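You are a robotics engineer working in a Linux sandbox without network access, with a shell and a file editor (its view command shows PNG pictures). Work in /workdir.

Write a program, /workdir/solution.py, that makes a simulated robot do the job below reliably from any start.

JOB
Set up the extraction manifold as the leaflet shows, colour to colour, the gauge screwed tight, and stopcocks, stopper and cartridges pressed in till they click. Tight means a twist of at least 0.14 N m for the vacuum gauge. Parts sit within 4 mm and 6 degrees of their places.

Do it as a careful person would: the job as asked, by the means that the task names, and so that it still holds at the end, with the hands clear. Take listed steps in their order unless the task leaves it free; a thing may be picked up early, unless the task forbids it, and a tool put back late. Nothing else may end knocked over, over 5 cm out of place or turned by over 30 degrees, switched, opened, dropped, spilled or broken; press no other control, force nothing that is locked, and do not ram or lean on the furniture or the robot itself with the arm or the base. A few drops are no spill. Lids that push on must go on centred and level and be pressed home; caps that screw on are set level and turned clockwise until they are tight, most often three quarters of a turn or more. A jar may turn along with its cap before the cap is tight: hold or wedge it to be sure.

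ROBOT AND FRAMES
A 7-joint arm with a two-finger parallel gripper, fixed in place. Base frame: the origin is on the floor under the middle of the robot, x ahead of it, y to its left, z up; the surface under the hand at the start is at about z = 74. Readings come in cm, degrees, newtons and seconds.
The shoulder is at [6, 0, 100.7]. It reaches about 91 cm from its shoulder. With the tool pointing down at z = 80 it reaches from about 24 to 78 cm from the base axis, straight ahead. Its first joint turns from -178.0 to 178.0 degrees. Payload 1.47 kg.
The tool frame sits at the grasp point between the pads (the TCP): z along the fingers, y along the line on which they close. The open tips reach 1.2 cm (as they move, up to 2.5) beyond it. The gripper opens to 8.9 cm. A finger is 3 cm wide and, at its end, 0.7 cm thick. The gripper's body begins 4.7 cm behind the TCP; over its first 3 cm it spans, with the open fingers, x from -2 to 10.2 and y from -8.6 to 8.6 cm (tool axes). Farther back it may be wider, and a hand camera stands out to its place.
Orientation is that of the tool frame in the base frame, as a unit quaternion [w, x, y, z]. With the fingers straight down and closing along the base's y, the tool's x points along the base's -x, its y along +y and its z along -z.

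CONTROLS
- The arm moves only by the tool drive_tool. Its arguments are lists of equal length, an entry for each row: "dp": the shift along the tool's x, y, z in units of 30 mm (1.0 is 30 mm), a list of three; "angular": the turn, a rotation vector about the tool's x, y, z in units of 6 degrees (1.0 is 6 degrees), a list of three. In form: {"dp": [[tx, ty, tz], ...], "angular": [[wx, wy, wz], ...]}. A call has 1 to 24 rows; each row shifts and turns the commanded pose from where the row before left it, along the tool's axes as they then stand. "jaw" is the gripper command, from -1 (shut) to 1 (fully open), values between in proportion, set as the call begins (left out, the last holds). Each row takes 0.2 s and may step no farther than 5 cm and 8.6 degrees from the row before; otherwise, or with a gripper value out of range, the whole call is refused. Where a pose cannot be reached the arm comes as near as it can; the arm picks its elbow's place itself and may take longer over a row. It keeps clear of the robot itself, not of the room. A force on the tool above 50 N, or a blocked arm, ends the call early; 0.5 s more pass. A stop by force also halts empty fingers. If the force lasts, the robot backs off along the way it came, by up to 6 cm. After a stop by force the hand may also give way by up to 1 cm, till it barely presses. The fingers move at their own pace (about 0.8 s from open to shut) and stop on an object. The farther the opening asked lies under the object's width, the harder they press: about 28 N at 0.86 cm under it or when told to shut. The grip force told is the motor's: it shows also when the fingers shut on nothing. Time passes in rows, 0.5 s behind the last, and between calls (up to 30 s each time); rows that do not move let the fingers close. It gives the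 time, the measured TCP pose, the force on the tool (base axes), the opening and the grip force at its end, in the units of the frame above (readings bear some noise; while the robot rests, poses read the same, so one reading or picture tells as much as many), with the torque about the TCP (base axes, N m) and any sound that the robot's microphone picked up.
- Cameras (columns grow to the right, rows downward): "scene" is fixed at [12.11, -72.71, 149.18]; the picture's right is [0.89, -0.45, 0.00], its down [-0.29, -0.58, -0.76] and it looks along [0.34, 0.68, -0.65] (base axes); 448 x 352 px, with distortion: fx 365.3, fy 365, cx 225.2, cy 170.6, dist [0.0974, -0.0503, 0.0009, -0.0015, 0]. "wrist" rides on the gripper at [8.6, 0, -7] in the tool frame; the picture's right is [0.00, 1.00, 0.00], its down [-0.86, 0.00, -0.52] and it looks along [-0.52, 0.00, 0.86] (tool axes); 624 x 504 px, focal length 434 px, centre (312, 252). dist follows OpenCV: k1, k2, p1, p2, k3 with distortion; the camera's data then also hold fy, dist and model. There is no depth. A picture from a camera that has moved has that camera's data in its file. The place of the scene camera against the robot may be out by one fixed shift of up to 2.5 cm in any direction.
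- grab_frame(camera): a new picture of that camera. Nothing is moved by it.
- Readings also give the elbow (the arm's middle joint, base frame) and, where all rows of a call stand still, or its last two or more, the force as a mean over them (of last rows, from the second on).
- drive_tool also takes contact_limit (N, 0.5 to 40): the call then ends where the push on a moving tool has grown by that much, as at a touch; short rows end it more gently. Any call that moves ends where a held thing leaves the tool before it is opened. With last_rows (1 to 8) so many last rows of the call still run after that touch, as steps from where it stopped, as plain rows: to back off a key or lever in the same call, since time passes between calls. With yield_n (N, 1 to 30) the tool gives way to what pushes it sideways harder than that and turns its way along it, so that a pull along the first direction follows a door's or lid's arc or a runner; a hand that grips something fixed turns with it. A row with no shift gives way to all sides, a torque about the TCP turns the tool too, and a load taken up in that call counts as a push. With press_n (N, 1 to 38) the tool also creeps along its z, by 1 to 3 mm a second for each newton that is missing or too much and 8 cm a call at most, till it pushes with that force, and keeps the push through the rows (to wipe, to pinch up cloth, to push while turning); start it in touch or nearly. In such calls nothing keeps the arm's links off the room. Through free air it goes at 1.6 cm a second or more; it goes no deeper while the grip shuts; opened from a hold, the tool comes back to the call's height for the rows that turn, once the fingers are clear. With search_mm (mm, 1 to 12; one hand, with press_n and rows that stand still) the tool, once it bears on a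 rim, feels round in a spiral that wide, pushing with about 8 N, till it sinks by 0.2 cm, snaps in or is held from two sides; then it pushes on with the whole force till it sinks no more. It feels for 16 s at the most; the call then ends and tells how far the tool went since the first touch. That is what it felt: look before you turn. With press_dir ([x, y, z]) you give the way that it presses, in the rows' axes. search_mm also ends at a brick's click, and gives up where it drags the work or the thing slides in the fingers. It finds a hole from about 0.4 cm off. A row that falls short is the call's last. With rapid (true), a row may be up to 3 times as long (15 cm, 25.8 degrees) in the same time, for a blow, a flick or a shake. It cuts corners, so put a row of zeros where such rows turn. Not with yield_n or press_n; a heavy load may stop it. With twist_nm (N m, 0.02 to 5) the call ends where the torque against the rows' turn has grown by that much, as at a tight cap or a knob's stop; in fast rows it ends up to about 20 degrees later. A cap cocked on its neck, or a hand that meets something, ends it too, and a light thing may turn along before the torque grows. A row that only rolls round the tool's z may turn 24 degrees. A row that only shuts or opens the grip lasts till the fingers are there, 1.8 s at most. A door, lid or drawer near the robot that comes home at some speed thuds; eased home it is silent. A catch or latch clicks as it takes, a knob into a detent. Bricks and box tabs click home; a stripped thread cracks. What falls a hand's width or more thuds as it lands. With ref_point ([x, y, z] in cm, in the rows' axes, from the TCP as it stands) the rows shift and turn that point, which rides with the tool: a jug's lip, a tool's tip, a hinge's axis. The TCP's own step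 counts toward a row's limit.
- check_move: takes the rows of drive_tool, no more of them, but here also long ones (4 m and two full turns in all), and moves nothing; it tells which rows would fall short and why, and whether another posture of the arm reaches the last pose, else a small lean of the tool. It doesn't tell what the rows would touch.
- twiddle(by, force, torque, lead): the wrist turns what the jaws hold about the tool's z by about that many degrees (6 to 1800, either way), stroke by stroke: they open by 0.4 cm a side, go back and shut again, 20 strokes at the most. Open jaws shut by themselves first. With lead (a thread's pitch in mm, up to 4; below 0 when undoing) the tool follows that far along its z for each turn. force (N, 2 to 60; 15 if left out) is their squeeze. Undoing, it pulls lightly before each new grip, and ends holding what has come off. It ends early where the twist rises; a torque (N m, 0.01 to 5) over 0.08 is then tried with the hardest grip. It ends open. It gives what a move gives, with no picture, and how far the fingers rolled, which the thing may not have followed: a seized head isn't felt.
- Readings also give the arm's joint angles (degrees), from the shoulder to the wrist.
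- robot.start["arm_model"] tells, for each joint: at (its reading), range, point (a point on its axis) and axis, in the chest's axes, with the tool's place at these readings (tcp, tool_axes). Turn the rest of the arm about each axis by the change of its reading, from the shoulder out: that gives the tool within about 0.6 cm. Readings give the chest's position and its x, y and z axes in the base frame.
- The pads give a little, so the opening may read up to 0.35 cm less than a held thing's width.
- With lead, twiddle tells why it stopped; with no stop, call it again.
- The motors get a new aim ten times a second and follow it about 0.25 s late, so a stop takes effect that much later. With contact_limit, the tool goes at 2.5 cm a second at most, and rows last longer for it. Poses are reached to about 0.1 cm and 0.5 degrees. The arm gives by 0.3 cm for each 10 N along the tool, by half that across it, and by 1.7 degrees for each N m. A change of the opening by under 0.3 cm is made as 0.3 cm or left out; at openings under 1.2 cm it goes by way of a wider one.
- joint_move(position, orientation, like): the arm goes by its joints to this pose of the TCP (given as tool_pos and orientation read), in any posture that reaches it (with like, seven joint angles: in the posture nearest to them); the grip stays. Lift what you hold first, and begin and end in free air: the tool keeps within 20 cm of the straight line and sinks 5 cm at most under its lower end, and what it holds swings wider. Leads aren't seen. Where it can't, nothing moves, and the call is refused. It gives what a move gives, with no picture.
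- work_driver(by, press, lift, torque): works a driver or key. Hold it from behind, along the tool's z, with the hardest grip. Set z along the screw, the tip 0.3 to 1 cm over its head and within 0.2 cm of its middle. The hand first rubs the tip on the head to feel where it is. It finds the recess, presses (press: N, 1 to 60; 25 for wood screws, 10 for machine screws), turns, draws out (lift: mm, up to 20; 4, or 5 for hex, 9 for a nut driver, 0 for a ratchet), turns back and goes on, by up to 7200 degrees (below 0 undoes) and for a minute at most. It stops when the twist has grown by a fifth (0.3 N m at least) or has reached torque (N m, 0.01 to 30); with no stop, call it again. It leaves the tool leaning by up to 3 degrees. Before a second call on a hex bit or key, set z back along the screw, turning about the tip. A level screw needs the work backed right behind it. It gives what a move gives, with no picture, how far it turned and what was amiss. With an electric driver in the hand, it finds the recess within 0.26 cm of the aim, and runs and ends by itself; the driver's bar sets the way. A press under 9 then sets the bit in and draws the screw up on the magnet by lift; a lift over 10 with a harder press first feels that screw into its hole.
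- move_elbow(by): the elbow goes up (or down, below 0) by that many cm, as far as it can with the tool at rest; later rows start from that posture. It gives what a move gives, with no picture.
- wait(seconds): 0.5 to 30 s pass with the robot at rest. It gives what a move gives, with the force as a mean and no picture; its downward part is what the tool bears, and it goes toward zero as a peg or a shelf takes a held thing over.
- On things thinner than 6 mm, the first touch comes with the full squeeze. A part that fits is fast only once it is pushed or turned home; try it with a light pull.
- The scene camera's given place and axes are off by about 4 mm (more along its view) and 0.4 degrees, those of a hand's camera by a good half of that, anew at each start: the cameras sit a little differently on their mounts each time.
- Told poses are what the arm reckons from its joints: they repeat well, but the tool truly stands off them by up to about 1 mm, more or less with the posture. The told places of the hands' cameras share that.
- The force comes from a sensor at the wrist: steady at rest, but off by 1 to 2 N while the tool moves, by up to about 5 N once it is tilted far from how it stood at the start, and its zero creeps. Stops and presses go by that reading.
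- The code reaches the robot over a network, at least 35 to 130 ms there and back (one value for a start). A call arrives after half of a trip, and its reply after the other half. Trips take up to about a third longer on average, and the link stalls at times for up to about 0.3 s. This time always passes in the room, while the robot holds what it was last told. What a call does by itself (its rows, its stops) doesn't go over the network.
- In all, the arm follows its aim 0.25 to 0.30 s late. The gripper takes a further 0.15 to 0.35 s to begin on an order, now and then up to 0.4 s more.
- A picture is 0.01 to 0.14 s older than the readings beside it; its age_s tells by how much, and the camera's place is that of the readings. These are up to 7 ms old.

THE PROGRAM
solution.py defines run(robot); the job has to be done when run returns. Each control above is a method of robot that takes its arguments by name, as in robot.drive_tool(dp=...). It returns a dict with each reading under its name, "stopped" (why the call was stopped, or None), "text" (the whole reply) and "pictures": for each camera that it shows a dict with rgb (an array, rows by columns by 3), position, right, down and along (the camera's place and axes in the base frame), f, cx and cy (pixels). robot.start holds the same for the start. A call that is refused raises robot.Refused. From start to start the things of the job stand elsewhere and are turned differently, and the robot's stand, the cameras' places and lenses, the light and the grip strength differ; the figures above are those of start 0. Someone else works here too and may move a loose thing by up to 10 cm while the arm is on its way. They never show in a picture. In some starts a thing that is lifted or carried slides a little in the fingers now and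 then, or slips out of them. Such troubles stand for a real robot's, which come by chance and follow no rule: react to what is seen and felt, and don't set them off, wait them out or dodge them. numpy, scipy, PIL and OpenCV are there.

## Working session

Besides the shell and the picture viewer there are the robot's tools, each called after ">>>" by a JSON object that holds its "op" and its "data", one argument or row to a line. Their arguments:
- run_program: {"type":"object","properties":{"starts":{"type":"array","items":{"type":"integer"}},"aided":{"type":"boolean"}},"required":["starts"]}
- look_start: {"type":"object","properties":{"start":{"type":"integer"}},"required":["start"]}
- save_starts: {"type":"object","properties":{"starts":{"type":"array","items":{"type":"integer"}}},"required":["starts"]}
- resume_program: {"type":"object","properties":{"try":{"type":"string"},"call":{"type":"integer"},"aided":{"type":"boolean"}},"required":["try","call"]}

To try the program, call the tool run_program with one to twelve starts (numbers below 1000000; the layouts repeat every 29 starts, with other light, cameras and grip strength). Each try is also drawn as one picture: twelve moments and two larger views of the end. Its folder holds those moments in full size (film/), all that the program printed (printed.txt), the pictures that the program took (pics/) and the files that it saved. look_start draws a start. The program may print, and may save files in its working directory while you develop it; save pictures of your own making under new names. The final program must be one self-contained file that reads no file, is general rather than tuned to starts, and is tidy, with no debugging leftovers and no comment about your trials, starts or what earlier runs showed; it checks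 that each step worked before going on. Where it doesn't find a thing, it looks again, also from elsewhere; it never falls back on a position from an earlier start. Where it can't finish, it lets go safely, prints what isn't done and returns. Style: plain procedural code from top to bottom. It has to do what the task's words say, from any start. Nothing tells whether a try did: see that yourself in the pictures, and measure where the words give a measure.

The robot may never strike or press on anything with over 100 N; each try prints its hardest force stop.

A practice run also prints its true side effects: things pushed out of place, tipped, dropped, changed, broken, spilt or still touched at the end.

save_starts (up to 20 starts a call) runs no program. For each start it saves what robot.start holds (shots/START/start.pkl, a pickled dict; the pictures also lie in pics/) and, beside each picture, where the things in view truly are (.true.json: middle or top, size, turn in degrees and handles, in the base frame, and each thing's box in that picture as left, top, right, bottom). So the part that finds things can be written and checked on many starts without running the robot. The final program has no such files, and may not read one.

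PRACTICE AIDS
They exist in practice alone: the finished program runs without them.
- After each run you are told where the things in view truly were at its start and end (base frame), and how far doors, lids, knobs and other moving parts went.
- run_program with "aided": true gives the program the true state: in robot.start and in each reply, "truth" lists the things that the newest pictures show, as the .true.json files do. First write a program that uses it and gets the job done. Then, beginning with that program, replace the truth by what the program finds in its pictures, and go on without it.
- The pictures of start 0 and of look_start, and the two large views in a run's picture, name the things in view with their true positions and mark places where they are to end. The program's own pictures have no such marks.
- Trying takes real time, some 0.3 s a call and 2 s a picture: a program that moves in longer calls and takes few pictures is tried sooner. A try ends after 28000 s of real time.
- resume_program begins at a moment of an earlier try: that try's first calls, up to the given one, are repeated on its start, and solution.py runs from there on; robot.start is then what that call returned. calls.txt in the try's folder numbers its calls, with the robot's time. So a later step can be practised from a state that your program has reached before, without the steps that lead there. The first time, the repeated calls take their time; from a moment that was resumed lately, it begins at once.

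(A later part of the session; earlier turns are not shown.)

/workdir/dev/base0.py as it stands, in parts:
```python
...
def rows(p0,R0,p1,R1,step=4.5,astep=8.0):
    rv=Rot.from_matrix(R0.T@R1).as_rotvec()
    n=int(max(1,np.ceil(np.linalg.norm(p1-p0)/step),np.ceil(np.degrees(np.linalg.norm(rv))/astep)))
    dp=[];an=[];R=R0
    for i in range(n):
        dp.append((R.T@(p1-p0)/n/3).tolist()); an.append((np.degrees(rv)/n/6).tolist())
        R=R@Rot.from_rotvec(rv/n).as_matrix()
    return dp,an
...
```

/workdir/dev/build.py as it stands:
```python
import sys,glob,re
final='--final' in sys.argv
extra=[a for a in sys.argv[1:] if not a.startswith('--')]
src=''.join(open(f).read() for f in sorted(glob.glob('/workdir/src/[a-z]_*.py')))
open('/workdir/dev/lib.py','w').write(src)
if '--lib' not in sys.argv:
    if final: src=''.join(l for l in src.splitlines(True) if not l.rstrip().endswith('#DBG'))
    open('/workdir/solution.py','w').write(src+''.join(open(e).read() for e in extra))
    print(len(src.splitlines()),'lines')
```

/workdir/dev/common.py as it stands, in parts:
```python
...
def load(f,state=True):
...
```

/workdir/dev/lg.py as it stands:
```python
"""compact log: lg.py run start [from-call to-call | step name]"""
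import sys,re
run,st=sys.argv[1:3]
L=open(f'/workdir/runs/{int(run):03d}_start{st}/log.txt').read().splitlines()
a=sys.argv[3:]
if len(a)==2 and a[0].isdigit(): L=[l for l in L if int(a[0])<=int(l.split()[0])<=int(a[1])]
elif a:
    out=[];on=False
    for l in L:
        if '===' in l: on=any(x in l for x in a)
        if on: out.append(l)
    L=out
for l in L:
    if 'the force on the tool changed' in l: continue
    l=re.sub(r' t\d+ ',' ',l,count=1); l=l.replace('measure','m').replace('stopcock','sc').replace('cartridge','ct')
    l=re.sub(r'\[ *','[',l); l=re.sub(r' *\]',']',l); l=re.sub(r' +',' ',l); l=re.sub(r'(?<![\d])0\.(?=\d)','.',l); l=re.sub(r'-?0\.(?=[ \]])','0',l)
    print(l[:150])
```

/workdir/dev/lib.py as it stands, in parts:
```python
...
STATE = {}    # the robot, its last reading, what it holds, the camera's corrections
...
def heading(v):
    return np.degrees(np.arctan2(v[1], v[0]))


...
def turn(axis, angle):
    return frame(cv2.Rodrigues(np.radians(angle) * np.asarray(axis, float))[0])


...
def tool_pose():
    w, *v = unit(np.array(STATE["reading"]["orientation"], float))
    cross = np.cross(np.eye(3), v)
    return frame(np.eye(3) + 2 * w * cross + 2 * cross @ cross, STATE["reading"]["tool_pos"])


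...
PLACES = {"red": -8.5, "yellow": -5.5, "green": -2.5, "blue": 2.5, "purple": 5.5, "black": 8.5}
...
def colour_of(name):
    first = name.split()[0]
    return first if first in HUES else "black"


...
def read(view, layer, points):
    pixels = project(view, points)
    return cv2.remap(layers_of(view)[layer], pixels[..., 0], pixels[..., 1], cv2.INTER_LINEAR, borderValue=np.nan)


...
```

```bash
cd /workdir && cat dev/t_show.py dev/common.py | head -120; sed -n '548,563p' runs/021_start3/calls.txt | cut -c1-260; ls runs/021_start3 | head -20
```

```text
"""t_show.py size run:start:call:name ...  refit and draw"""
from common import *
ims=[]; size=int(sys.argv[1])
for a in sys.argv[2:]:
    run,st,call,n=a.split(':'); n=n.replace('_sc',' stopcock').replace('_ct',' cartridge').replace('_',' ').replace('sc stand','stopcock stand')
    reset(int(st)); v=load(f'/workdir/runs/{int(run):03d}_start{st}/v{int(call):04d}.pkl'); STATE['log']=[]
    p,s=refit([v],n,THINGS[n]); print(a,re.sub(' +',' ',' | '.join(x.split(' ',2)[2] for x in STATE['log'])))
    ims.append(draw_fit(v,n,p,4,size,.6))
tile(ims,max(1,1000//size))
import sys,pickle,glob,time,os,subprocess
subprocess.run([sys.executable,'/workdir/dev/build.py','--lib'])
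sys.path.insert(0,'/workdir/dev')
from lib import *
import lib
NOM=frame(np.array([[0, 1, 0], [-0.8554, 0, -0.518], [-0.518, 0, 0.8554]]).T, (8.6, 0, -7.02))
def reset(i=0):
    s=pickle.load(open(f'/workdir/shots/{i if i<15 else 0}/start.pkl','rb')); load_arm(s)
    THINGS.clear(); DONE.clear(); ON.clear(); STATE.update(reading=s,mount=NOM,correction=np.eye(4),held=None,grip=np.eye(4),failed=[])
import json,re
_idx={}
def load(f,state=True):
    d=pickle.load(open(f,'rb'))
    if 'pictures' in d: STATE['reading']=d['state']; v=make_view(d['pictures']['wrist'])
    else:
        STATE['reading']=d['reading']
        if 'state' in d:
            D=os.path.dirname(f)
            if D not in _idx: _idx[D]={(tuple(j['position']),j['age_s']):g for g in glob.glob(D+'/pics/*wrist.json') for j in [json.load(open(g))]}
            d['picture']['rgb']=cv2.imread(_idx[D][(tuple(np.round(d['picture']['position'],2).tolist()),d['picture']['age_s'])][:-4]+'png')[:,:,::-1]
            if state:
                STATE.update(d['state'])
                for a,b in ((THINGS,'things'),(ON,'on'),(DONE,'done')): a.clear(); a.update(d[b])
            else: STATE['mount']=d['state']['mount']
        v=make_view(d['picture'])
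    v['name']=f[-24:-4]; return v
def marks(run):
    return {' '.join(l.split()[2:]):int(l.split()[0]) for l in open(f'/workdir/runs/{run}/log.txt')}
def views(run,a=0,b=9999,state=False):
    return [load(f,state) for f in sorted(glob.glob(f'/workdir/runs/{run}/v*.pkl')) if a<int(f[-8:-4])<=b]
def survey_views(run): return views(run,0,marks(run)['survey done'])
def canvas(v,s=1): return cv2.resize(np.clip(v['rgb'],0,255).astype(np.uint8)[:,:,::-1].copy(),None,fx=s,fy=s,interpolation=cv2.INTER_CUBIC)
def draw_boxes(im,v,names,s=1):
    for n in names:
        for b in BOXES[kind_of(n)]:
            p=project(v,apply(THINGS[n],corners(b)))
            if np.abs(p).max()>3000: continue
            p=((p+.5)*s).astype(int)
            for i in range(8):
                for k in (1,2,4):
                    if not i&k: cv2.line(im,tuple(map(int,p[i])),tuple(map(int,p[i|k])),(0,255,255),1)
def draw_fit(v,name,pose=None,s=3,size=None,gamma=0.7):
    pts,n,off,sh,_=trace(v,name,edges(name),THINGS[name] if pose is None else pose,3); px=project(v,pts)
    im=(255*(canvas(v,s)/255.)**gamma).astype(np.uint8)
    for p,nn,o,w in zip(px,n,off,sh):
        q=(p+.5)*s; cv2.circle(im,(int(q[0]),int(q[1])),max(1,int(s*np.ptp(px,axis=0).max()/(size or 400)*1.2)),(0,255,0) if w>.5 and abs(o)<1 else (0,0,255),-1)
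    if len(px)==0: return im[:50,:50]
    lo=np.maximum((px.min(0)-14)*s,0).astype(int); hi=((px.max(0)+14)*s).astype(int)
    im=im[lo[1]:hi[1],lo[0]:hi[0]]
    if size: k=size/max(im.shape[:2]); im=cv2.resize(im,None,fx=k,fy=k,interpolation=cv2.INTER_AREA if k<1 else cv2.INTER_CUBIC)
    return im
def tile(ims,cols,out='/workdir/v/a.png'):
    h=max(i.shape[0] for i in ims); w=max(i.shape[1] for i in ims)
    ims=[cv2.copyMakeBorder(i,0,h-i.shape[0]+2,0,w-i.shape[1]+2,0) for i in ims]
    while len(ims)%cols: ims.append(ims[0]*0)
    cv2.imwrite(out,np.vstack([np.hstack(ims[i:i+cols]) for i in range(0,len(ims),cols)]))
548 995.5 s joint_move
549 996.6 s wait
550 996.7 s grab_frame
551 999.6 s drive_tool
552 1000.7 s wait
553 1000.7 s grab_frame
554 1002.1 s drive_tool
555 1007.3 s drive_tool
556 1009.1 s drive_tool
557 1010.9 s drive_tool
558 1012.3 s drive_tool
559 1013.3 s drive_tool
560 1015.9 s drive_tool
561 1017.0 s wait
562 1017.0 s grab_frame
563 1019.1 s joint_move
calls.txt
film
film.png
log.txt
pics
printed.txt
solution.py
v0003.pkl
v0006.pkl
v0009.pkl
v0012.pkl
v0015.pkl
v0018.pkl
v0021.pkl
v0024.pkl
v0027.pkl
v0030.pkl
v0033.pkl
v0036.pkl
v0039.pkl
```

```bash
cd /workdir/dev && python t_show.py 250 21:3:553:yellow_sc 21:3:562:yellow_sc 21:12:700:green_sc 21:12:711:green_sc $(for p in "7 purple" "9 red" "10 red" "0 red"; do set -- $p; f=../runs/021_start$1/log.txt; a=$(grep -B1 ' handle ' $f | grep "measure $2 stopcock" | tail -1 | cut -d' ' -f1); b=$(grep "seated $2 stopcock" $f | tail -1 | cut -d' ' -f1); echo 21:$1:$a:$2_sc 21:$1:$b:$2_sc; done)
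```

```text
21:3:553:yellow_sc measure yellow stopcock 0.34 d[-0.01 0.02 0.03] r[ -0.3 0. -13.7] at [52.04 12.89 94.36]
21:3:562:yellow_sc measure yellow stopcock 0.51 d[-0. -0. -0.01] r[ -0. 0. -10.5] at [52.01 12.91 92.03]
21:12:700:green_sc measure green stopcock 0.32 d[ 0.03 0. -0. ] r[ 0.4 -0.3 2.7] at [33.17 47.15 94.28]
21:12:711:green_sc measure green stopcock 0.64 d[-0.05 -0.01 -0.03] r[ -0. 0. -31.5] at [33.13 47.19 91.94]
21:7:838:purple_sc measure purple stopcock 0.33 d[-0. -0.01 0.1 ] r[ 0.4 -0. 12.5] at [51.92 6.93 94.45]
21:7:850:purple_sc measure purple stopcock 0.63 d[-0.02 0.05 -0.01] r[-0. -0. 13.4] at [51.88 6.91 91.99]
21:9:489:red_sc measure red stopcock 0.45 d[-0.01 -0.01 -0.01] r[0.3 0. 8.1] at [51.89 15.86 94.29]
21:9:500:red_sc measure red stopcock 0.71 d[-0.07 -0.01 -0.02] r[ 0. 0. 17.3] at [51.88 15.89 92.01]
21:10:653:red_sc measure red stopcock 0.46 d[ 0.03 -0.01 -0.09] r[ 0.2 -0.2 -12. ] at [51.85 20.9 94.18]
21:10:665:red_sc measure red stopcock 0.65 d[-0.07 -0. -0.02] r[ -0. -0. -11.5] at [51.87 20.86 92.04]
21:0:502:red_sc measure red stopcock 0.60 d[ 0.01 0. -0. ] r[ 0.8 -0.2 0.4] at [56.9 26.03 94.28]
21:0:511:red_sc measure red stopcock 0.67 d[-0.04 0.01 -0.02] r[0. 0. 0.6] at [56.91 26.02 91.96]
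```

View /workdir/v/a.png

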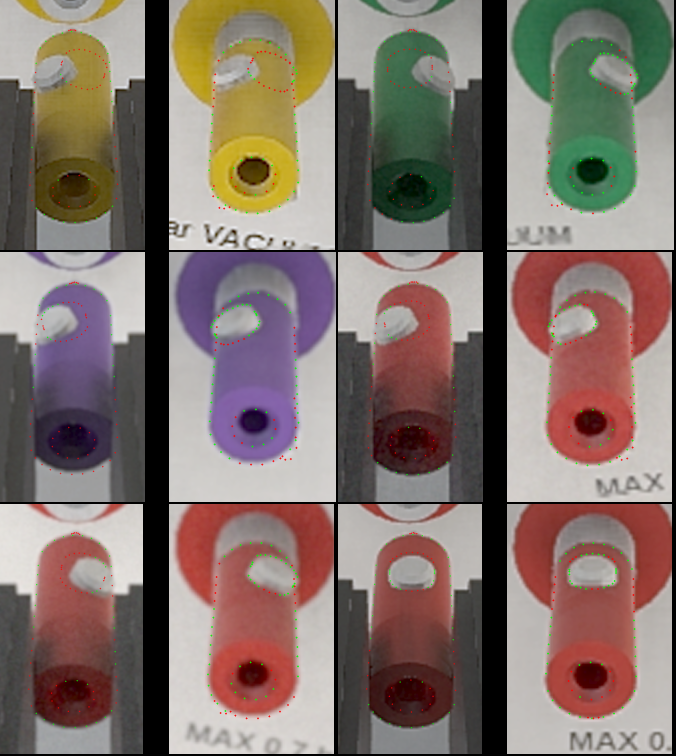

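```bash
cd /workdir && python dev/lg.py 021 1 rack lid stopper "red stopcock" "yellow stopcock"| cut -c1-170
```

```text
134 === rack
138 m tank .82 d[.03 .1 .08] r[.1 .1 -.3] at [46.94 2.59 74.08]
138 m tank .82 d[-.06 -.02 .08] r[.1 .1 -.3] at [46.94 2.59 74.08]
141 m rack 1.00 d[.03 .07 .01] r[0 0 -.3] at [40.59 31.47 74.01]
141 m rack 1.00 d[.26 .29 .01] r[0 0 -.5] at [40.59 31.47 74.01]
141 plan rack -> tank cost 1.4 ease 1 berth .15 hold 1.3 w1.2 pitch 0 head 90 seat [0 0 .8] 0
146 m rack 1.00 d[.01 .03 0] r[0 0 0] at [40.6 31.5 74.]
149 gap 1.21 for 1.2
151 drive_tool: stopped in row 4: the held thing left the tool; the commande heard None F[.1, -.2, .3] at [40.63, 31.54, 90.45]
151 TROUBLE rack: the rack slipped out of the fingers
156 m tank .81 d[-.05 .09 .09] r[.1 .1 0] at [46.94 2.56 74.09]
156 m tank .81 d[0 -.02 .09] r[.1 .1 0] at [46.94 2.57 74.09]
159 m rack 1.00 d[.03 .06 .01] r[0 0 -.3] at [40.43 31.34 74.01]
159 m rack 1.00 d[-.09 -.25 .01] r[0 0 -2.1] at [40.43 31.34 74.01]
159 plan rack -> tank cost 2.7 ease 1 berth .15 hold 2.1 w1.2 pitch -12 head 90 seat [0 0 .8] 0
164 m rack 1.00 d[0 .05 0] r[0 .1 0] at [40.42 31.39 74.]
169 gap 1.21 for 1.2
175 m gauge .59 d[.08 -.01 -.01] r[0 0 0] at [46.93 -14.62 85.66]
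179 m rack 1.00 d[-.04 -.05 -.01] r[.1 -.5 -.1] at [46.86 2.75 88.48]
185 hop (0, 0) h-.07 off [-.1 -.02]
189 m rack .94 d[-.01 -.01 -.07] r[0 .1 .2] at [46.93 2.56 74.82]
189 seated rack [.01 -.01 -.07] [0 -.1 .2]
374 === lid
379 m tank .75 d[.03 .1 .06] r[.1 0 .1] at [46.96 2.58 74.06]
379 m tank .75 d[.02 .01 .06] r[.1 0 0] at [46.96 2.58 74.06]
382 m lid .96 d[.04 -.01 .03] r[0 -.1 -.3] at [55.81 32.7 74.03]
382 m lid .96 d[.31 .16 .03] r[0 -.1 -.8] at [55.81 32.7 74.03]
382 plan lid -> tank cost 2.5 ease 1 berth .15 hold 2.5 w1.2 pitch 0 head 90 seat [0 0 10] 0
386 m lid .66 d[.03 .01 .07] r[.1 .1 0] at [55.84 32.71 74.07]
389 gap 1.21 for 1.2
395 m gauge .89 d[.02 -.02 .05] r[0 0 0] at [46.94 -14.63 85.69]
399 m lid .59 d[-.1 -.01 .61] r[-.1 -1. 0] at [46.76 2.51 87.74]
403 hop (0, 0) h.12 off [0 -.04]
407 m lid .70 d[-.04 -.02 .05] r[0 .1 0] at [46.93 2.53 84.11]
407 seated lid [.02 -.04 .05] [-.1 -.1 0]
407 === stopper
411 m stopper .87 d[2.27 -.39 -.01] r[0 9.6 162.8] at [49.21 -46.89 74.59]
411 m stopper .34 d[-.4 .15 0] r[-.7 0 1.7] at [49.09 -46.26 74.6]
411 plan stopper -> None cost 17.3 ease 1 berth .15 hold 3.1 w1.2 pitch -20 head -0 seat [31.9 -37.8 74.6] 36
416 m stopper .66 d[-.09 .02 -.02] r[-.2 0 -.1] at [49.3 -46.9 74.58]
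421 gap 1.24 for 1.2
431 m stopper .65 d[.02 -.11 -.01] r[-.1 0 0] at [31.99 -37.87 74.59]
431 plan stopper -> lid cost 3.1 ease 1 berth .15 hold 2.4 w1.2 pitch 60 head 0 seat [8.5 0 6.9] 165
437 m stopper .85 d[.1 -.05 0] r[0 0 0] at [32.1 -37.86 74.6]
439 touch .06
443 gap 1.21 for 1.2
452 m stopper .70 d[.03 0 -.01] r[-.7 -.3 .3] at [46.92 -6.02 93.38]
452 m lid .50 d[.03 .02 .03] r[0 .2 0] at [46.96 2.55 84.09]
456 hop (0, 0) h.09 off [.06 -.01]
457 press 12 F[-1.8, .4, 12.1] at [47.01 -5.98 91.06]
458 press 18 F[-1.4, .2, 18.0] at [47.02 -5.99 91.05]
459 drive_tool: None heard snap F[-1.5, -.8, 23.7] at [49.21, -6.33, 91.87]
459 press 24 F[-1.5, -.8, 23.7] at [47. -5.98 90.95]
460 press 2 F[2.4, -.6, 1.5] at [46.78 -5.95 90.94]
464 m stopper .72 d[-.03 .02 .01] r[0 0 0] at [46.92 -5.94 91.]
464 seated stopper [.01 .03 .02] [-.2 0 0]
464 === red sc
470 m red sc .85 d[.2 -.26 -.01] r[158.1 5.2 .3] at [60.18 2.67 74.59]
470 m red sc .85 d[.01 -.6 -.01] r[158.1 3.1 .2] at [60.18 2.67 74.59]
470 plan red sc -> None cost 14.8 ease 1 berth .15 hold 2.3 w2.1 pitch -20 head 180 seat [54.2 21.9 74.6] -97
476 m red sc .73 d[.01 -.05 .05] r[2.2 0 0] at [60.21 2.71 74.65]
479 gap 2.05 for 2.0500000000000003
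490 m red sc .68 d[-.08 -.39 .01] r[34.7 .1 .6] at [53.87 22.02 74.61]
490 plan red sc -> sc stand cost 6.1 ease 1 berth .15 hold 1.5 w1.2 pitch 60 head 0 seat [4.8 0 4.6] -60
495 m red sc .86 d[-.04 .01 0] r[-4.3 0 .1] at [53.88 22.06 74.6]
497 touch .03
500 gap 1.15 for 1.2
510 m red sc .54 d[-.01 0 -.01] r[1.8 .1 -10.4] at [41.12 -38.19 80.89]
510 m sc stand .99 d[.06 0 .1] r[.1 0 0] at [41.13 -33.45 74.1]
514 hop (0, 0) h.05 off [.02 .04]
518 m red sc .85 d[.02 .08 0] r[0 0 4.] at [41.15 -38.18 78.69]
518 seated red sc [-.06 -.06 .02] [.1 -.1 4.]
518 plan red sc -> lid cost .8 ease 1 berth .15 hold .7 w1.2 pitch 0 head 180 seat [-8.5 0 8.] -90
522 m red sc .86 d[0 -.02 .03] r[0 0 -4.9] at [41.15 -38.2 78.71]
526 gap 1.24 for 1.2
535 m red sc .56 d[.06 -.02 -.08] r[-.3 -.4 -.1] at [47. 11.1 94.28]
535 handle [158. -9.]
535 m lid .73 d[-.07 0 .03] r[0 .2 -.3] at [46.89 2.55 84.09]
538 hop (0, 0) h.08 off [-.01 .01]
539 press 12 F[-.8, -.2, 10.5] at [47.1 11.1 92.13]
540 drive_tool: None heard snap F[-1.9, -1.0, 18.1] at [47.12, 11.08, 93.92]
540 press 18 F[-1.9, -1.0, 18.1] at [47.06 11.09 92.02]
541 press 2 F[2.4, 1.2, 2.7] at [46.84 11.06 92.02]
545 m red sc .78 d[-.15 -.02 -.03] r[0 0 1.3] at [46.83 11.04 92.06]
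545 seated red sc [.15 .02 -.03] [0 .2 1.3]
545 === yellow sc
545 way explored 1
550 m yellow sc .74 d[.1 -.23 -.01] r[-167.9 -2.3 .3] at [39.6 -5.8 74.59]
550 m yellow sc .76 d[.06 -.82 -.01] r[-167.8 -6.3 .2] at [39.6 -5.8 74.59]
550 plan yellow sc -> None cost 21.6 ease 0 berth .15 hold 9.2 w3.8 pitch -35 head 90 seat [47.1 24.7 74.6] -61
556 m yellow sc .72 d[.03 -.14 .04] r[5.4 -.1 -.5] at [39.74 -5.76 74.64]
560 gap 3.81 for 3.8
562 TROUBLE yellow sc: there is no clear way for the arm
568 m yellow sc .73 d[.01 .01 .03] r[-6.4 0 -.2] at [39.73 -5.75 74.63]
568 TROUBLE yellow sc: there is no clear way for the arm
569 way explored 2
575 m yellow sc .77 d[.25 -.3 -.02] r[-168. -5.7 .7] at [39.57 -5.78 74.58]
575 m yellow sc .79 d[-.02 .16 -.02] r[-.7 0 .2] at [39.57 -5.78 74.58]
575 plan yellow sc -> None cost 22.0 ease 0 berth .15 hold 9.7 w3.8 pitch -27 head 90 seat [53.3 21.8 74.6] -67
581 m yellow sc .72 d[-.16 -.15 .01] r[7.3 0 0] at [39.73 -5.94 74.61]
584 gap 3.81 for 3.8
586 TROUBLE yellow sc: there is no clear way for the arm
587 way explored 2
589 joint_move: the held thing left the tool; the commanded pose is now the heard None F[-.6, -1.1, .4] at [36.98, -17.99, 82.2]
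589 TROUBLE yellow sc: the yellow sc slipped out of the fingers
594 m yellow sc .83 d[.06 .18 0] r[-1.676e+02 3.700e+00 1.000e-01] at [32.97 -17.26 74.6]
594 m yellow sc .02 d[-.33 -.44 0] r[107.5 10.7 7.9] at [37.04 -21.16 74.6]
594 plan yellow sc -> None cost 14.7 ease 1 berth .15 hold 1.5 w2.1 pitch 0 head 180 seat [51.1 24.9 74.6] -93
598 m yellow sc .72 d[.08 .04 .01] r[-2.5 0 0] at [32.98 -17.35 74.61]
603 gap 2.05 for 2.0500000000000003
605 way explored 2
614 m yellow sc .77 d[-.01 .23 .01] r[-2.7 0 -.1] at [51.32 24.9 74.61]
614 plan yellow sc -> sc stand cost 6.1 ease 1 berth .15 hold 1.5 w1.2 pitch 60 head 0 seat [-8. 0 4.6] -45
620 m yellow sc .82 d[-.03 .02 0] r[3. 0 -.2] at [51.34 24.93 74.6]
622 touch .04
626 gap 1.15 for 1.2
636 m yellow sc .50 d[.02 0 .11] r[.4 -.3 -11.9] at [41.13 -25.45 81.15]
636 m sc stand .98 d[-.05 .03 .07] r[0 0 -.1] at [41.08 -33.42 74.07]
640 hop (0, 0) h.05 off [.01 -.05]
644 m yellow sc .85 d[.03 -.04 .03] r[0 0 4.8] at [41.12 -25.46 78.68]
644 seated yellow sc [.01 .05 .03] [0 -.1 4.8]
644 plan yellow sc -> lid cost 3.8 ease 1 berth .15 hold 2.3 w1.2 pitch 0 head 90 seat [-5.5 0 8.] -90
648 m yellow sc .82 d[.01 -.04 .03] r[-.1 0 -1.4] at [41.13 -25.49 78.68]
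652 gap 1.24 for 1.2
663 m yellow sc .51 d[.03 -.02 -.1] r[-.4 -.2 .3] at [46.88 8.02 94.3]
663 handle [-74. -74.]
663 m lid .11 d[-.02 .01 0] r[0 0 2.2] at [46.86 2.56 84.06]
666 m lid .10 d[-.19 .13 0] r[0 0 -1.2] at [46.7 2.69 84.06]
666 m lid .10 d[-.19 .13 0] r[0 0 -1.2] at [46.7 2.69 84.06]
669 m tank .16 d[3.52 -.53 0] r[0 0 -14.3] at [50.48 2.05 74.]
669 searching tank None
672 searching tank 11
709 m tank .57 d[-.75 -.03 0] r[0 0 0] at [46.98 2.89 74.]
712 m lid .12 d[-.3 .44 -.02] r[0 0 .1] at [46.6 3.32 83.98]
712 m lid .12 d[-.3 .44 -.02] r[0 0 .1] at [46.6 3.32 83.98]
712 searching lid None
715 searching lid 11
748 searching lid -5
781 TROUBLE yellow sc: the lid is not to be found
788 m yellow sc .66 d[.02 .02 .21] r[.3 0 -21.6] at [41.09 -34.97 81.05]
788 m sc stand .99 d[0 -.02 .03] r[.1 0 0] at [41.08 -33.44 74.03]
792 hop (0, 0) h-.01 off [.01 -.04]
796 m yellow sc .79 d[.03 -.01 .05] r[-.1 -.1 .3] at [41.11 -35.06 78.65]
796 seated yellow sc [-.02 .03 .05] [.2 -.1 .3]
```

```bash
cd /workdir && python dev/lg.py 021 7 lid "red cartridge"| cut -c1-170 | head -90
```

```text
337 === lid
342 m tank .82 d[.24 .03 -.04] r[.1 .1 -.3] at [51.98 12.39 73.96]
342 m tank .82 d[.22 .01 -.04] r[.1 .1 -.8] at [51.98 12.39 73.96]
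345 m lid .98 d[.02 .01 -.04] r[0 0 -.2] at [66.03 49.57 73.96]
345 m lid .98 d[.46 -.01 -.04] r[0 0 .2] at [66.03 49.57 73.96]
345 plan lid -> tank cost 5.0 ease 1 berth .15 hold 4.1 w1.2 pitch 24 head 90 seat [0 0 10] 0
349 m lid .83 d[-.04 .03 0] r[-.1 .1 0] at [65.99 49.6 74.]
352 gap 1.2 for 1.2
355 joint_move: the held thing left the tool; the commanded pose is now the heard None F[.7, .5, 1.4] at [64.91, 48.51, 100.12]
355 TROUBLE lid: the lid slipped out of the fingers
359 m tank .79 d[.22 .01 -.04] r[.1 .1 -.2] at [51.95 12.38 73.96]
359 m tank .79 d[-.03 -.01 -.04] r[.1 .1 0] at [51.95 12.38 73.96]
362 m lid .97 d[.04 .02 -.05] r[0 0 -.2] at [64.24 48.96 73.95]
362 m lid .19 d[.16 .48 -.03] r[0 0 -.1] at [64.81 49.03 73.97]
362 plan lid -> tank cost 5.2 ease 1 berth .15 hold 4.3 w1.2 pitch 24 head 90 seat [0 0 10] 0
366 m lid .84 d[0 .02 0] r[-.1 .1 0] at [64.24 48.98 74.]
369 gap 1.2 for 1.2
375 m gauge .84 d[.11 .02 .03] r[0 0 0] at [51.93 -4.79 85.58]
379 m lid .75 d[-.11 -.01 -.06] r[.2 -1.6 .1] at [51.85 12.41 88.28]
384 hop (0, 0) h.16 off [-.04 0]
385 press 7 F[1.4, -2.2, 4.1] at [51.9 12.37 84.05]
389 m lid .88 d[-.04 .03 .02] r[0 .1 .3] at [51.93 12.4 83.99]
389 seated lid [-.03 -.04 .02] [0 -.1 .3]
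850 === red ct
854 m red ct 1.00 d[-.25 -.23 .02] r[3.2 0 .7] at [77.88 -17.25 75.07]
854 m red ct 1.00 d[-.28 .03 .01] r[9.9 0 4.7] at [77.88 -17.25 75.06]
854 plan red ct -> None cost 15.1 ease 1 berth .15 hold 1.5 w1.6 pitch 10 head 180 seat [64.5 29.4 75.1] -67
858 m red ct .94 d[-.04 .01 .04] r[-.3 -.1 0] at [77.92 -17.25 75.09]
863 gap 1.56 for 1.5600000000000005
874 m red ct .82 d[-.05 .35 .03] r[-4.5 -.1 -.7] at [64.83 29.57 75.08]
874 plan red ct -> red sc cost 1.5 ease 1 berth .15 hold 1.5 w1.6 pitch 60 head 0 seat [0 0 6.6] -60
881 m red ct .94 d[.01 .04 .03] r[-.5 -.1 -.1] at [64.87 29.58 75.08]
883 touch -.04
887 gap 1.45 for 1.56
896 m red ct .59 d[-.04 0 0] r[-.2 .5 -1.5] at [51.98 20.84 100.9]
896 m lid .87 d[.04 .04 .05] r[-.1 0 0] at [51.94 12.4 84.01]
896 m red sc .72 d[-.04 -.01 -.08] r[-.1 .1 1.] at [51.88 20.88 91.93]
900 hop (0, 0) h.94 off [.01 .03]
901 press 7 F[3.1, -.3, 6.5] at [51.93 20.88 99.2]
902 press 7 F[1.8, -1.0, 8.3] at [51.96 20.89 99.19]
903 search h.44 off [.16 .13]
904 press 7 F[1.0, -1.3, 7.2] at [52.08 21. 98.97]
907 m red ct .57 d[-.05 0 .07] r[.1 .7 1.2] at [52.14 21. 99.68]
911 hop (1, 0) h.93 off [-.07 -.05]
912 press 7 F[.4, -1.7, 7.4] at [52.21 21.11 99.2]
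913 press 7 F[.7, -1.7, 6.1] at [52.21 21.11 99.19]
914 search h.49 off [.02 .12]
915 press 7 F[1.1, -2.6, 7.9] at [52.31 21.27 99.02]
918 m red ct .47 d[.03 -.01 -.02] r[.2 -.3 -.6] at [52.22 21.35 99.53]
922 hop (-1, 0) h.07 off [.04 -.07]
923 press 12 F[-.1, -1.6, 11.8] at [51.57 20.6 98.6]
924 press 18 F[.8, -1.2, 16.7] at [51.55 20.6 98.6]
925 press 24 F[1.0, -1.1, 22.9] at [51.56 20.61 98.59]
926 press 2 F[2.2, -.8, 1.2] at [51.46 20.57 98.6]
932 walls 3
933 drive_tool: None heard thud F[1.8, -.9, .6] at [52.97, 21.55, 97.08]
934 drive_tool: None heard thud, thud F[1.9, -.9, .6] at [52.9, 21.55, 102.03]
936 m red ct .02 d[-.01 .02 0] r[0 0 0] at [51.88 20.9 98.53]
941 m red ct .00 d[-.1 .17 0] r[0 0 0] at [51.79 21.05 98.53]
941 m red ct .00 d[-.1 .17 0] r[0 0 0] at [51.79 21.05 98.53]
946 m red sc .47 d[.12 .15 0] r[0 0 2.9] at [52.01 21.03 92.01]
951 m red ct .00 d[0 0 0] r[0 0 0] at [52.01 21.03 98.61]
951 m red ct .00 d[0 0 0] r[0 0 0] at [52.01 21.03 98.61]
951 searching red ct None
954 searching red ct 11
987 searching red ct -5
1023 TROUBLE red ct: there is no place from which to see the red ct
1023 TROUBLE red ct: there is no place from which to see the red ct
1023 TROUBLE red ct: there is no place from which to see the red ct
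1023 TROUBLE red ct: there is no place from which to see the red ct
1023 TROUBLE red ct: there is no place from which to see the red ct
1023 TROUBLE red ct: there is no place from which to see the red ct
1023 TROUBLE red ct: there is no place from which to see the red ct
1023 TROUBLE red ct: there is no place from which to see the red ct
```

```bash
cd /workdir && for s in 0 2 3 4 5 6 7 8 9 10 12; do echo "-- $s"; python dev/lg.py 021 $s cartridge | grep -E '===|hop|search|walls|snap|seated|TROUBLE' | sed -E 's/^[0-9]+ //; s/drive_tool: None heard snap F\[[^,]*, [^,]*, ([0-9.]*)\].*/SNAP\1/; s/seated [a-z]* ct/seat/; s/ off \[[^]]*\]//; s/ \[[^]]*\]$//' | tr '\n' ' ' | sed 's/=== /\n  /g; s/hop (0, 0) //g' | cut -c1-260; echo; done
```

```text
-- 0

  red ct h.62 search h.35 SNAP18.6 seat [-.11 .02 -.02] 
  yellow ct h.70 search h.37 SNAP18.4 seat [-.14 -.1 .01] 
  green ct h.86 search h.30 SNAP6.6 seat [-.02 .22 .05] 
  blue ct h.63 drive_tool: stopped in row 4: it sank and bears again, or is held from t heard snap F[.4, -.3, .6] at search h-.29 seat [-.01 -.11 -.03] 
  purple ct h.66 search h.18 SNAP6.8 seat [.09 .01 .08] 

-- 2

  red ct h.91 search h.36 SNAP9.7 seat [-.1 -.17 -.01] 
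  yellow ct h.73 search h.33 SNAP11.2 seat [-.08 -.2 .01] 
  green ct TROUBLE green ct: the green ct was not where it had been h.31 SNAP6.7 seat [-.05 .02 .01] 
  blue ct h.69 drive_tool: stopped in row 4: it sank and bears again, or is held from t heard snap F[.4, -.8, -.8] at search h-.02 seat [-.02 .05 .1] 
  purple ct h.82 search h.31 SNAP10.9 seat [.08 .1 0] 

-- 3

  red ct h.83 drive_tool: stopped in row 4: it sank and bears again, or is held from t heard snap F[.2, -.2, -2.8] at search h.02 seat [-.05 .13 .07] 
  yellow ct h.84 drive_tool: stopped in row 4: it sank and bears again, or is held from t heard snap F[-.5, -.9, -.4] at search h.08 seat [.08 -.04 .07] 
  green ct h.71 search h-.01 SNAP6.6 seat [-.22 -.17 -.03] 
  blue ct h.69 drive_tool: stopped in row 4: it sank and bears again, or is held from t heard snap F[-.1, -.1, -3.5] at search h-.03 seat [-.06 -.04 .01] 
  purple ct h.84 search h.27 SNAP9.4 seat [-.1 -.04 0] 

-- 4

  red ct h.69 search h.30 SNAP6.4 seat [.12 -.04 .1] 
  yellow ct TROUBLE yellow ct: there is no room for the hand h.87 search h.33 SNAP18.0 seat [-.06 .02 .01] 
  green ct h.81 search h.31 SNAP18.1 seat [-.03 -.07 0] 
  blue ct h.72 search h.26 SNAP19.4 seat [-.03 -.09 .03] 
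  purple ct h.82 search h.28 SNAP18.0 seat [-.08 .09 0] 

-- 5

  red ct h.88 search h.39 SNAP10.5 seat [.11 -.15 .01] 
  yellow ct h.81 search h.28 SNAP8.6 seat [.03 -.11 -.01] 
  green ct h.88 drive_tool: stopped in row 4: it sank and bears again, or is held from t heard snap F[-.7, .3, .0] at search h.13 seat [-.03 .09 .14] 
  blue ct h.84 drive_tool: stopped in row 4: it sank and bears again, or is held from t heard snap F[-.5, .1, -2.1] at search h.09 seat [-.1 -.05 .1] 
  purple ct h.50 SNAP6.5 seat [-.04 .02 -.02] 

-- 6

  red ct h.87 search h.36 SNAP17.9 seat [-.06 -.15 .04] 
  yellow ct h.82 search h.16 SNAP6.9 seat [-.01 -.1 .04] 
  green ct h-.17 SNAP18.1 seat [-.06 -.04 0] 
  blue ct TROUBLE blue ct: there is no clear way for the arm h.81 search h.34 SNAP9.7 seat [.04 -.16 .03] 
  purple ct h.79 search h.11 SNAP8.6 seat [-.18 -.1 .02] 

-- 7

  red ct h.94 search h.44 hop (1, 0) h.93 search h.49 hop (-1, 0) h.07 walls 3 searching red ct None searching red ct 11 searching red ct -5 TROUBLE red ct: there is no place from which to see the red ct TROUBLE red ct: there is no place from which to see the 

-- 8

  red ct h.89 search h.40 SNAP18.8 seat [-.04 -.1 .02] 
  yellow ct h.69 search h.36 SNAP8.1 seat [.1 -.16 -.02] 
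  green ct h.71 search h.31 SNAP7.0 seat [.08 .06 .03] 
  blue ct h.73 drive_tool: stopped in row 4: it sank and bears again, or is held from t heard snap F[.0, -.1, -.2] at search h.10 seat [.18 .15 .06] 
  purple ct h.86 search h.29 SNAP8.9 seat [-.03 .05 .07] 

-- 9

  red ct TROUBLE red ct: the fingers met something beside the red ct TROUBLE red ct: the fingers met something beside the red ct h.91 search h.39 SNAP11.2 seat [.03 -.32 .09] 
  yellow ct h.86 search h.18 SNAP11.4 seat [-.01 -.09 .02] 
  green ct h.05 SNAP5.8 seat [0 -.01 .01] 
  blue ct h.72 drive_tool: stopped in row 4: it sank and bears again, or is held from t heard snap F[1.8, -.1, -.6] at search h.13 seat [-.02 .14 .07] 
  purple ct h.78 search h.32 SNAP11.8 seat [.12 -.19 -.01] 

-- 10

  red ct h.78 search h.08 SNAP11.2 seat [.07 -.13 .05] 
  yellow ct h.62 search h.29 SNAP18.8 seat [0 .1 -.05] 
  green ct h.17 SNAP17.9 seat [-.05 .03 -.02] 
  blue ct h.88 search h.43 hop (1, 0) h.94 search h.84 hop (-1, 0) h.68 search h.34 SNAP17.1 seat [-.04 .03 .03] 
  purple ct h.66 search h.15 SNAP18.0 seat [-.22 .14 .02] 

-- 12

  red ct h.65 search h.20 SNAP11.8 seat [.02 -.08 .02] 
  yellow ct h.76 search h.28 SNAP18.1 seat [-.04 -.1 .07] 
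  green ct h-.25 SNAP16.7 seat [-.04 .03 -.02] 
  blue ct h.85 search h.27 SNAP10.2 seat [-.05 .03 .02] 
  purple ct h.62 search h.29 SNAP17.7 seat [.07 -.04 -.04] 
```

View /workdir/runs/021_start1/film.png

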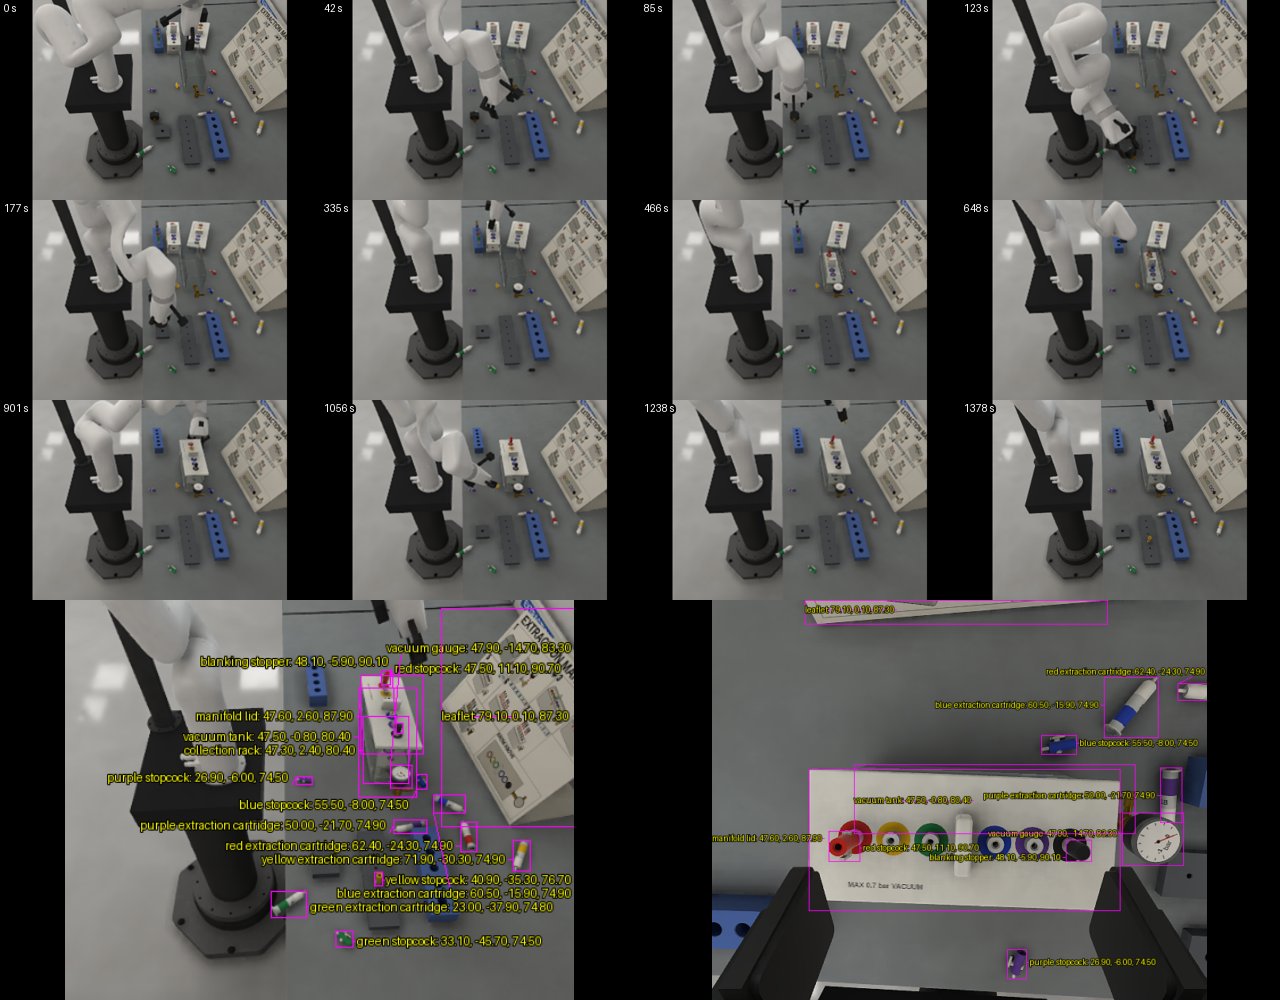

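```bash
cd /workdir/dev && cat > t_off.py <<'E'
"""offsets found by the search, in the hand's heading frame: t_off.py run"""
from common import *
run=int(sys.argv[1]); rows=[]
num=lambda s:[float(x) for x in re.findall(r'-?\d+\.?\d*(?:e[-+]\d+)?',s)]
for D in sorted(glob.glob(f'/workdir/runs/{run:03d}_start*')):
    L=open(D+'/log.txt').read().splitlines(); name=None
    for i,l in enumerate(L):
        if '===' in l: name=l.split('=== ')[1]
        if ' hop (0, 0)' in l and name and sys.argv[2] in name:
            call=int(l.split()[0]); f=max(g for g in glob.glob(D+'/v*.pkl') if int(g[-8:-4])<call); d=pickle.load(open(f,'rb'))
            STATE['reading']=d['reading']; T=tool_pose(); hd=heading(T[:3,0])
            blk=list(itertools.takewhile(lambda x:'seated' not in x and 'TROUBLE' not in x,L[i:]))
            if not any('snap' in x for x in blk): continue
            pre=[x for x in L[max(0,i-9):i] if 'measure' in x]
            base=num(pre[-1].split(' at ')[1]); lid=[num(x.split(' at ')[1]) for x in pre if 'measure lid' in x][-1]
            P=d['things']['lid']; port=np.array(lid)+P[:3,0]*PLACES[colour_of(name)]
            last=num([x for x in blk if ' press 2 ' in x][-1].split(' at ')[1])
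            R=turn(Z,-hd)[:3,:3]; held=[x for x in pre if 'measure '+name in x][-1]
            a=R@(np.array(last)-port); b=R@(np.array(base)-port) if 'cart' in name else np.zeros(3)
            lean=(turn(Z,-hd)@d['things'][name])[:3,2]
            print(D[-7:],name[:3],'hd',round(hd),'pitch',round(np.degrees(np.arcsin(T[2,0]))),'h',l.split(' h')[2].split()[0],'end-port',a[:2].round(2),'base-port',b[:2].round(2),'sh',pre[-1].split()[5],'held',re.sub(' +',' ',held.split(name)[1].split(' at')[0]))
            rows.append(np.r_[a[:2],b[:2]])
print(np.mean(rows,0).round(2),np.std(rows,0).round(2))
E
python t_off.py 21 cartridge
```

```text
_start0 red hd 79 pitch -27 h 0.62 end-port [-0.1  -0.16] base-port [-0.02  0.01] sh 0.69 held  0.47 d[-0.03 0. -0.02] r[0.1 0.3 0.4]
_start0 yel hd -100 pitch -27 h 0.70 end-port [ 0.09 -0.12] base-port [-0.03  0.01] sh 0.67 held  0.54 d[-0.02 0.01 -0.01] r[-0.2 0.2 -0.6]
_start0 gre hd -97 pitch -27 h 0.86 end-port [-0.28 -0.  ] base-port [-0.01 -0.  ] sh 0.67 held  0.44 d[-0.02 -0.01 -0.03] r[0.3 0.2 0.7]
_start0 blu hd -40 pitch -27 h 0.63 end-port [ 0.14 -0.06] base-port [-0.06 -0.01] sh 0.69 held  0.40 d[ 0.04 -0. 0.04] r[ 0.1 -0.6 -0.8]
_start0 pur hd -89 pitch -27 h 0.66 end-port [-0.09  0.1 ] base-port [-0.06 -0.  ] sh 0.60 held  0.41 d[-0.02 -0. -0.02] r[-0. 0.1 -0. ]
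start10 red hd 67 pitch -43 h 0.78 end-port [0.35 0.1 ] base-port [-0.07  0.01] sh 0.53 held  0.71 d[-0.03 0. 0.01] r[-0.2 0. -0. ]
start10 yel hd -93 pitch -28 h 0.62 end-port [-0.08 -0.09] base-port [-0.02 -0.01] sh 0.52 held  0.49 d[-0.04 0. 0.21] r[-0.2 0.3 -0.9]
start10 gre hd -80 pitch -27 h 0.17 end-port [ 0.08 -0.09] base-port [0. 0.] sh 0.50 held  0.37 d[-0.02 -0.01 -0.53] r[-0.1 0.1 -0.1]
start10 blu hd -46 pitch -27 h 0.88 end-port [-0.34  0.02] base-port [-0.08  0.  ] sh 0.70 held  0.42 d[-0.02 -0. -0.01] r[-0. 0.2 -0.1]
start10 pur hd -86 pitch -42 h 0.66 end-port [-0.29 -0.11] base-port [-0.04  0.02] sh 0.55 held  0.30 d[-0.01 -0.03 -0.01] r[0.2 0. 0.1]
start12 red hd 2 pitch -26 h 0.65 end-port [0.02 0.01] base-port [-0.05  0.01] sh 0.65 held  0.36 d[-0.02 -0. 0.34] r[0.2 0.1 0.4]
start12 yel hd -60 pitch -35 h 0.76 end-port [-0.07 -0.27] base-port [ 0.02 -0.06] sh 0.55 held  0.53 d[ 0.01 -0.02 0.01] r[0.4 0. 0. ]
start12 gre hd -44 pitch -28 h -0.25 end-port [-0.   -0.03] base-port [-0.02 -0.01] sh 0.66 held  0.34 d[-0.01 0.01 -0.88] r[-0.2 0.1 -0.2]
start12 blu hd -11 pitch -42 h 0.85 end-port [-0.09 -0.07] base-port [-0.1 -0. ] sh 0.62 held  0.38 d[-0.02 0.01 0.01] r[0. 0. 0.]
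start12 pur hd -44 pitch -27 h 0.62 end-port [ 0.04 -0.02] base-port [-0.03 -0.01] sh 0.65 held  0.32 d[-0.02 0.01 -0. ] r[0. 0.2 0. ]
_start2 red hd 156 pitch -27 h 0.91 end-port [ 0.2  -0.04] base-port [-0.01 -0.01] sh 0.73 held  0.53 d[-0.02 0.02 -0.02] r[-0.4 0.1 -0.7]
_start2 yel hd -33 pitch -27 h 0.73 end-port [ 0.39 -0.09] base-port [-0.01  0.02] sh 0.64 held  0.57 d[-0.02 0.01 -0.01] r[-0.1 0.2 -0.3]
_start2 gre hd -39 pitch -42 h 0.31 end-port [ 0.12 -0.09] base-port [ 0.06 -0.02] sh 0.56 held  0.31 d[-0.01 -0. -0.54] r[-0. 0. -0.]
_start2 blu hd 2 pitch -42 h 0.69 end-port [-0.05  0.04] base-port [-0.05 -0.02] sh 0.70 held  0.40 d[-0.03 -0. -0.02] r[-0.2 0. -0.1]
_start2 pur hd -43 pitch -27 h 0.82 end-port [-0.12  0.1 ] base-port [-0.05  0.01] sh 0.55 held  0.37 d[-0.03 -0.01 -0.03] r[0.2 0.5 1.4]
_start3 red hd 12 pitch -27 h 0.83 end-port [-0.13 -0.07] base-port [-0.03 -0.01] sh 0.73 held  0.58 d[-0.05 0.01 -0.01] r[0.2 0.4 1.4]
_start3 yel hd -74 pitch -27 h 0.84 end-port [0.   0.07] base-port [-0.   -0.04] sh 0.56 held  0.50 d[-0. 0.01 0.03] r[ 0.1 -0.1 -0.2]
_start3 gre hd -88 pitch -28 h 0.71 end-port [ 0.18 -0.26] base-port [ 0.02 -0.02] sh 0.58 held  0.32 d[-0.01 0.01 -0.03] r[-0.1 0.1 -0.3]
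_start3 blu hd -22 pitch -35 h 0.69 end-port [ 0.06 -0.07] base-port [-0.05 -0.01] sh 0.70 held  0.44 d[-0.03 -0.04 -0.03] r[0.7 0.3 3.5]
_start3 pur hd -93 pitch -27 h 0.84 end-port [-0.  -0.1] base-port [-0.06  0.03] sh 0.54 held  0.32 d[-0.02 0. -0.05] r[0.4 0.2 1.4]
_start4 red hd 74 pitch -42 h 0.69 end-port [0.06 0.12] base-port [-0.01  0.03] sh 0.63 held  0.45 d[-0.02 -0. -0.01] r[0.2 0. 0. ]
_start4 yel hd -91 pitch -27 h 0.87 end-port [ 0.1  -0.11] base-port [ 0.05 -0.01] sh 0.61 held  0.56 d[-0.02 0. -0.02] r[0.1 0.3 0.2]
_start4 gre hd -83 pitch -43 h 0.81 end-port [ 0.35 -0.1 ] base-port [ 0.   -0.05] sh 0.57 held  0.32 d[-0.01 0. 0.01] r[-0.1 0. -0.1]
_start4 blu hd -22 pitch -42 h 0.72 end-port [-0.1  -0.04] base-port [-0.08  0.01] sh 0.74 held  0.52 d[-0. -0. 0.01] r[0.1 0. 0. ]
_start4 pur hd -89 pitch -27 h 0.82 end-port [-0.11 -0.06] base-port [-0.02 -0.02] sh 0.60 held  0.42 d[-0.01 -0.01 0.03] r[0.2 0.1 0.3]
_start5 red hd -8 pitch -27 h 0.88 end-port [0.06 0.13] base-port [-0.09  0.01] sh 0.78 held  0.30 d[-0.01 -0.01 -0.04] r[0.2 0.1 0.2]
_start5 yel hd -88 pitch -28 h 0.81 end-port [0.19 0.05] base-port [ 0.05 -0.01] sh 0.44 held  0.57 d[-0.03 -0.01 -0. ] r[0.1 0.3 0.3]
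_start5 gre hd -74 pitch -42 h 0.88 end-port [0.08 0.03] base-port [-0.01  0.02] sh 0.60 held  0.29 d[ 0.01 -0.04 0.03] r[ 0.3 -0.1 -0.3]
_start5 blu hd -23 pitch -42 h 0.84 end-port [-0.04 -0.05] base-port [-0.16  0.02] sh 0.77 held  0.48 d[-0.01 -0.02 0.03] r[0.1 0.1 0.1]
_start5 pur hd -97 pitch -35 h 0.50 end-port [-0.05  0.03] base-port [-0.03  0.03] sh 0.54 held  0.33 d[ 0. -0.01 -0.18] r[0. 0. 0.]
_start6 red hd 125 pitch -27 h 0.87 end-port [ 0.15 -0.07] base-port [-0.05  0.  ] sh 0.65 held  0.45 d[-0.02 0.02 -0.02] r[-0.1 0.1 -0.2]
_start6 yel hd -52 pitch -42 h 0.82 end-port [0.07 0.05] base-port [0.   0.03] sh 0.63 held  0.53 d[ 0.04 0.02 -0.01] r[ 0. -0.4 -0.1]
_start6 gre hd -42 pitch -27 h -0.17 end-port [ 0.07 -0.1 ] base-port [-0.02 -0.  ] sh 0.61 held  0.31 d[-0.01 0.01 -1.07] r[0.2 0.1 0.2]
_start6 blu hd 14 pitch -27 h 0.81 end-port [ 0.09 -0.02] base-port [-0.08  0.  ] sh 0.65 held  0.31 d[-0.03 0.01 -0.07] r[0.9 0.5 5.9]
_start6 pur hd -55 pitch -27 h 0.79 end-port [ 0.04 -0.23] base-port [-0.06 -0.01] sh 0.56 held  0.35 d[ 0. 0. -0.02] r[ 0.6 -0. -0.3]
_start8 red hd 149 pitch -27 h 0.89 end-port [ 0.04 -0.07] base-port [-0.07 -0.01] sh 0.58 held  0.60 d[-0.03 0.02 -0. ] r[-0.1 0.3 -0.6]
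_start8 yel hd -44 pitch -27 h 0.69 end-port [0.15 0.12] base-port [-0.01  0.04] sh 0.44 held  0.58 d[-0.02 0.04 -0.03] r[-0.6 0.1 -1.1]
_start8 gre hd -42 pitch -27 h 0.71 end-port [-0.03  0.09] base-port [-0.    0.01] sh 0.55 held  0.43 d[-0.01 -0. 0. ] r[0. 0. 0.]
_start8 blu hd 0 pitch -27 h 0.73 end-port [-0.16  0.21] base-port [-0.07  0.01] sh 0.71 held  0.37 d[-0.01 0.01 -0.03] r[-0.2 -0. 0.1]
_start8 pur hd -40 pitch -28 h 0.86 end-port [-0.21 -0.02] base-port [-0.1   0.01] sh 0.52 held  0.35 d[-0.02 0.03 -0.02] r[-0.5 0.2 -1.2]
_start9 red hd 17 pitch -28 h 0.91 end-port [0.03 0.02] base-port [-0.12 -0.01] sh 0.82 held  0.50 d[ 0.01 -0. 0.14] r[-0.2 -0.3 0.8]
_start9 yel hd -76 pitch -42 h 0.86 end-port [ 0.06 -0.02] base-port [-0.01  0.02] sh 0.73 held  0.61 d[-0.01 -0.02 -0.02] r[ 0.2 -0. -0.1]
_start9 gre hd -76 pitch -27 h 0.05 end-port [ 0.08 -0.08] base-port [-0.02 -0.01] sh 0.67 held  0.38 d[-0.01 0. -0.7 ] r[-0.2 0. -0.2]
_start9 blu hd -39 pitch -27 h 0.72 end-port [0.01 0.02] base-port [-0.07  0.  ] sh 0.67 held  0.49 d[-0.01 0.01 0.02] r[-0.4 0.1 -0.4]
_start9 pur hd -79 pitch -27 h 0.78 end-port [0.17 0.07] base-port [-0.06 -0.01] sh 0.67 held  0.35 d[ 0. -0. 0.23] r[ 0. -0.1 -0. ]
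[ 0.02 -0.03 -0.04 -0.  ] [0.15 0.1  0.04 0.02]
```

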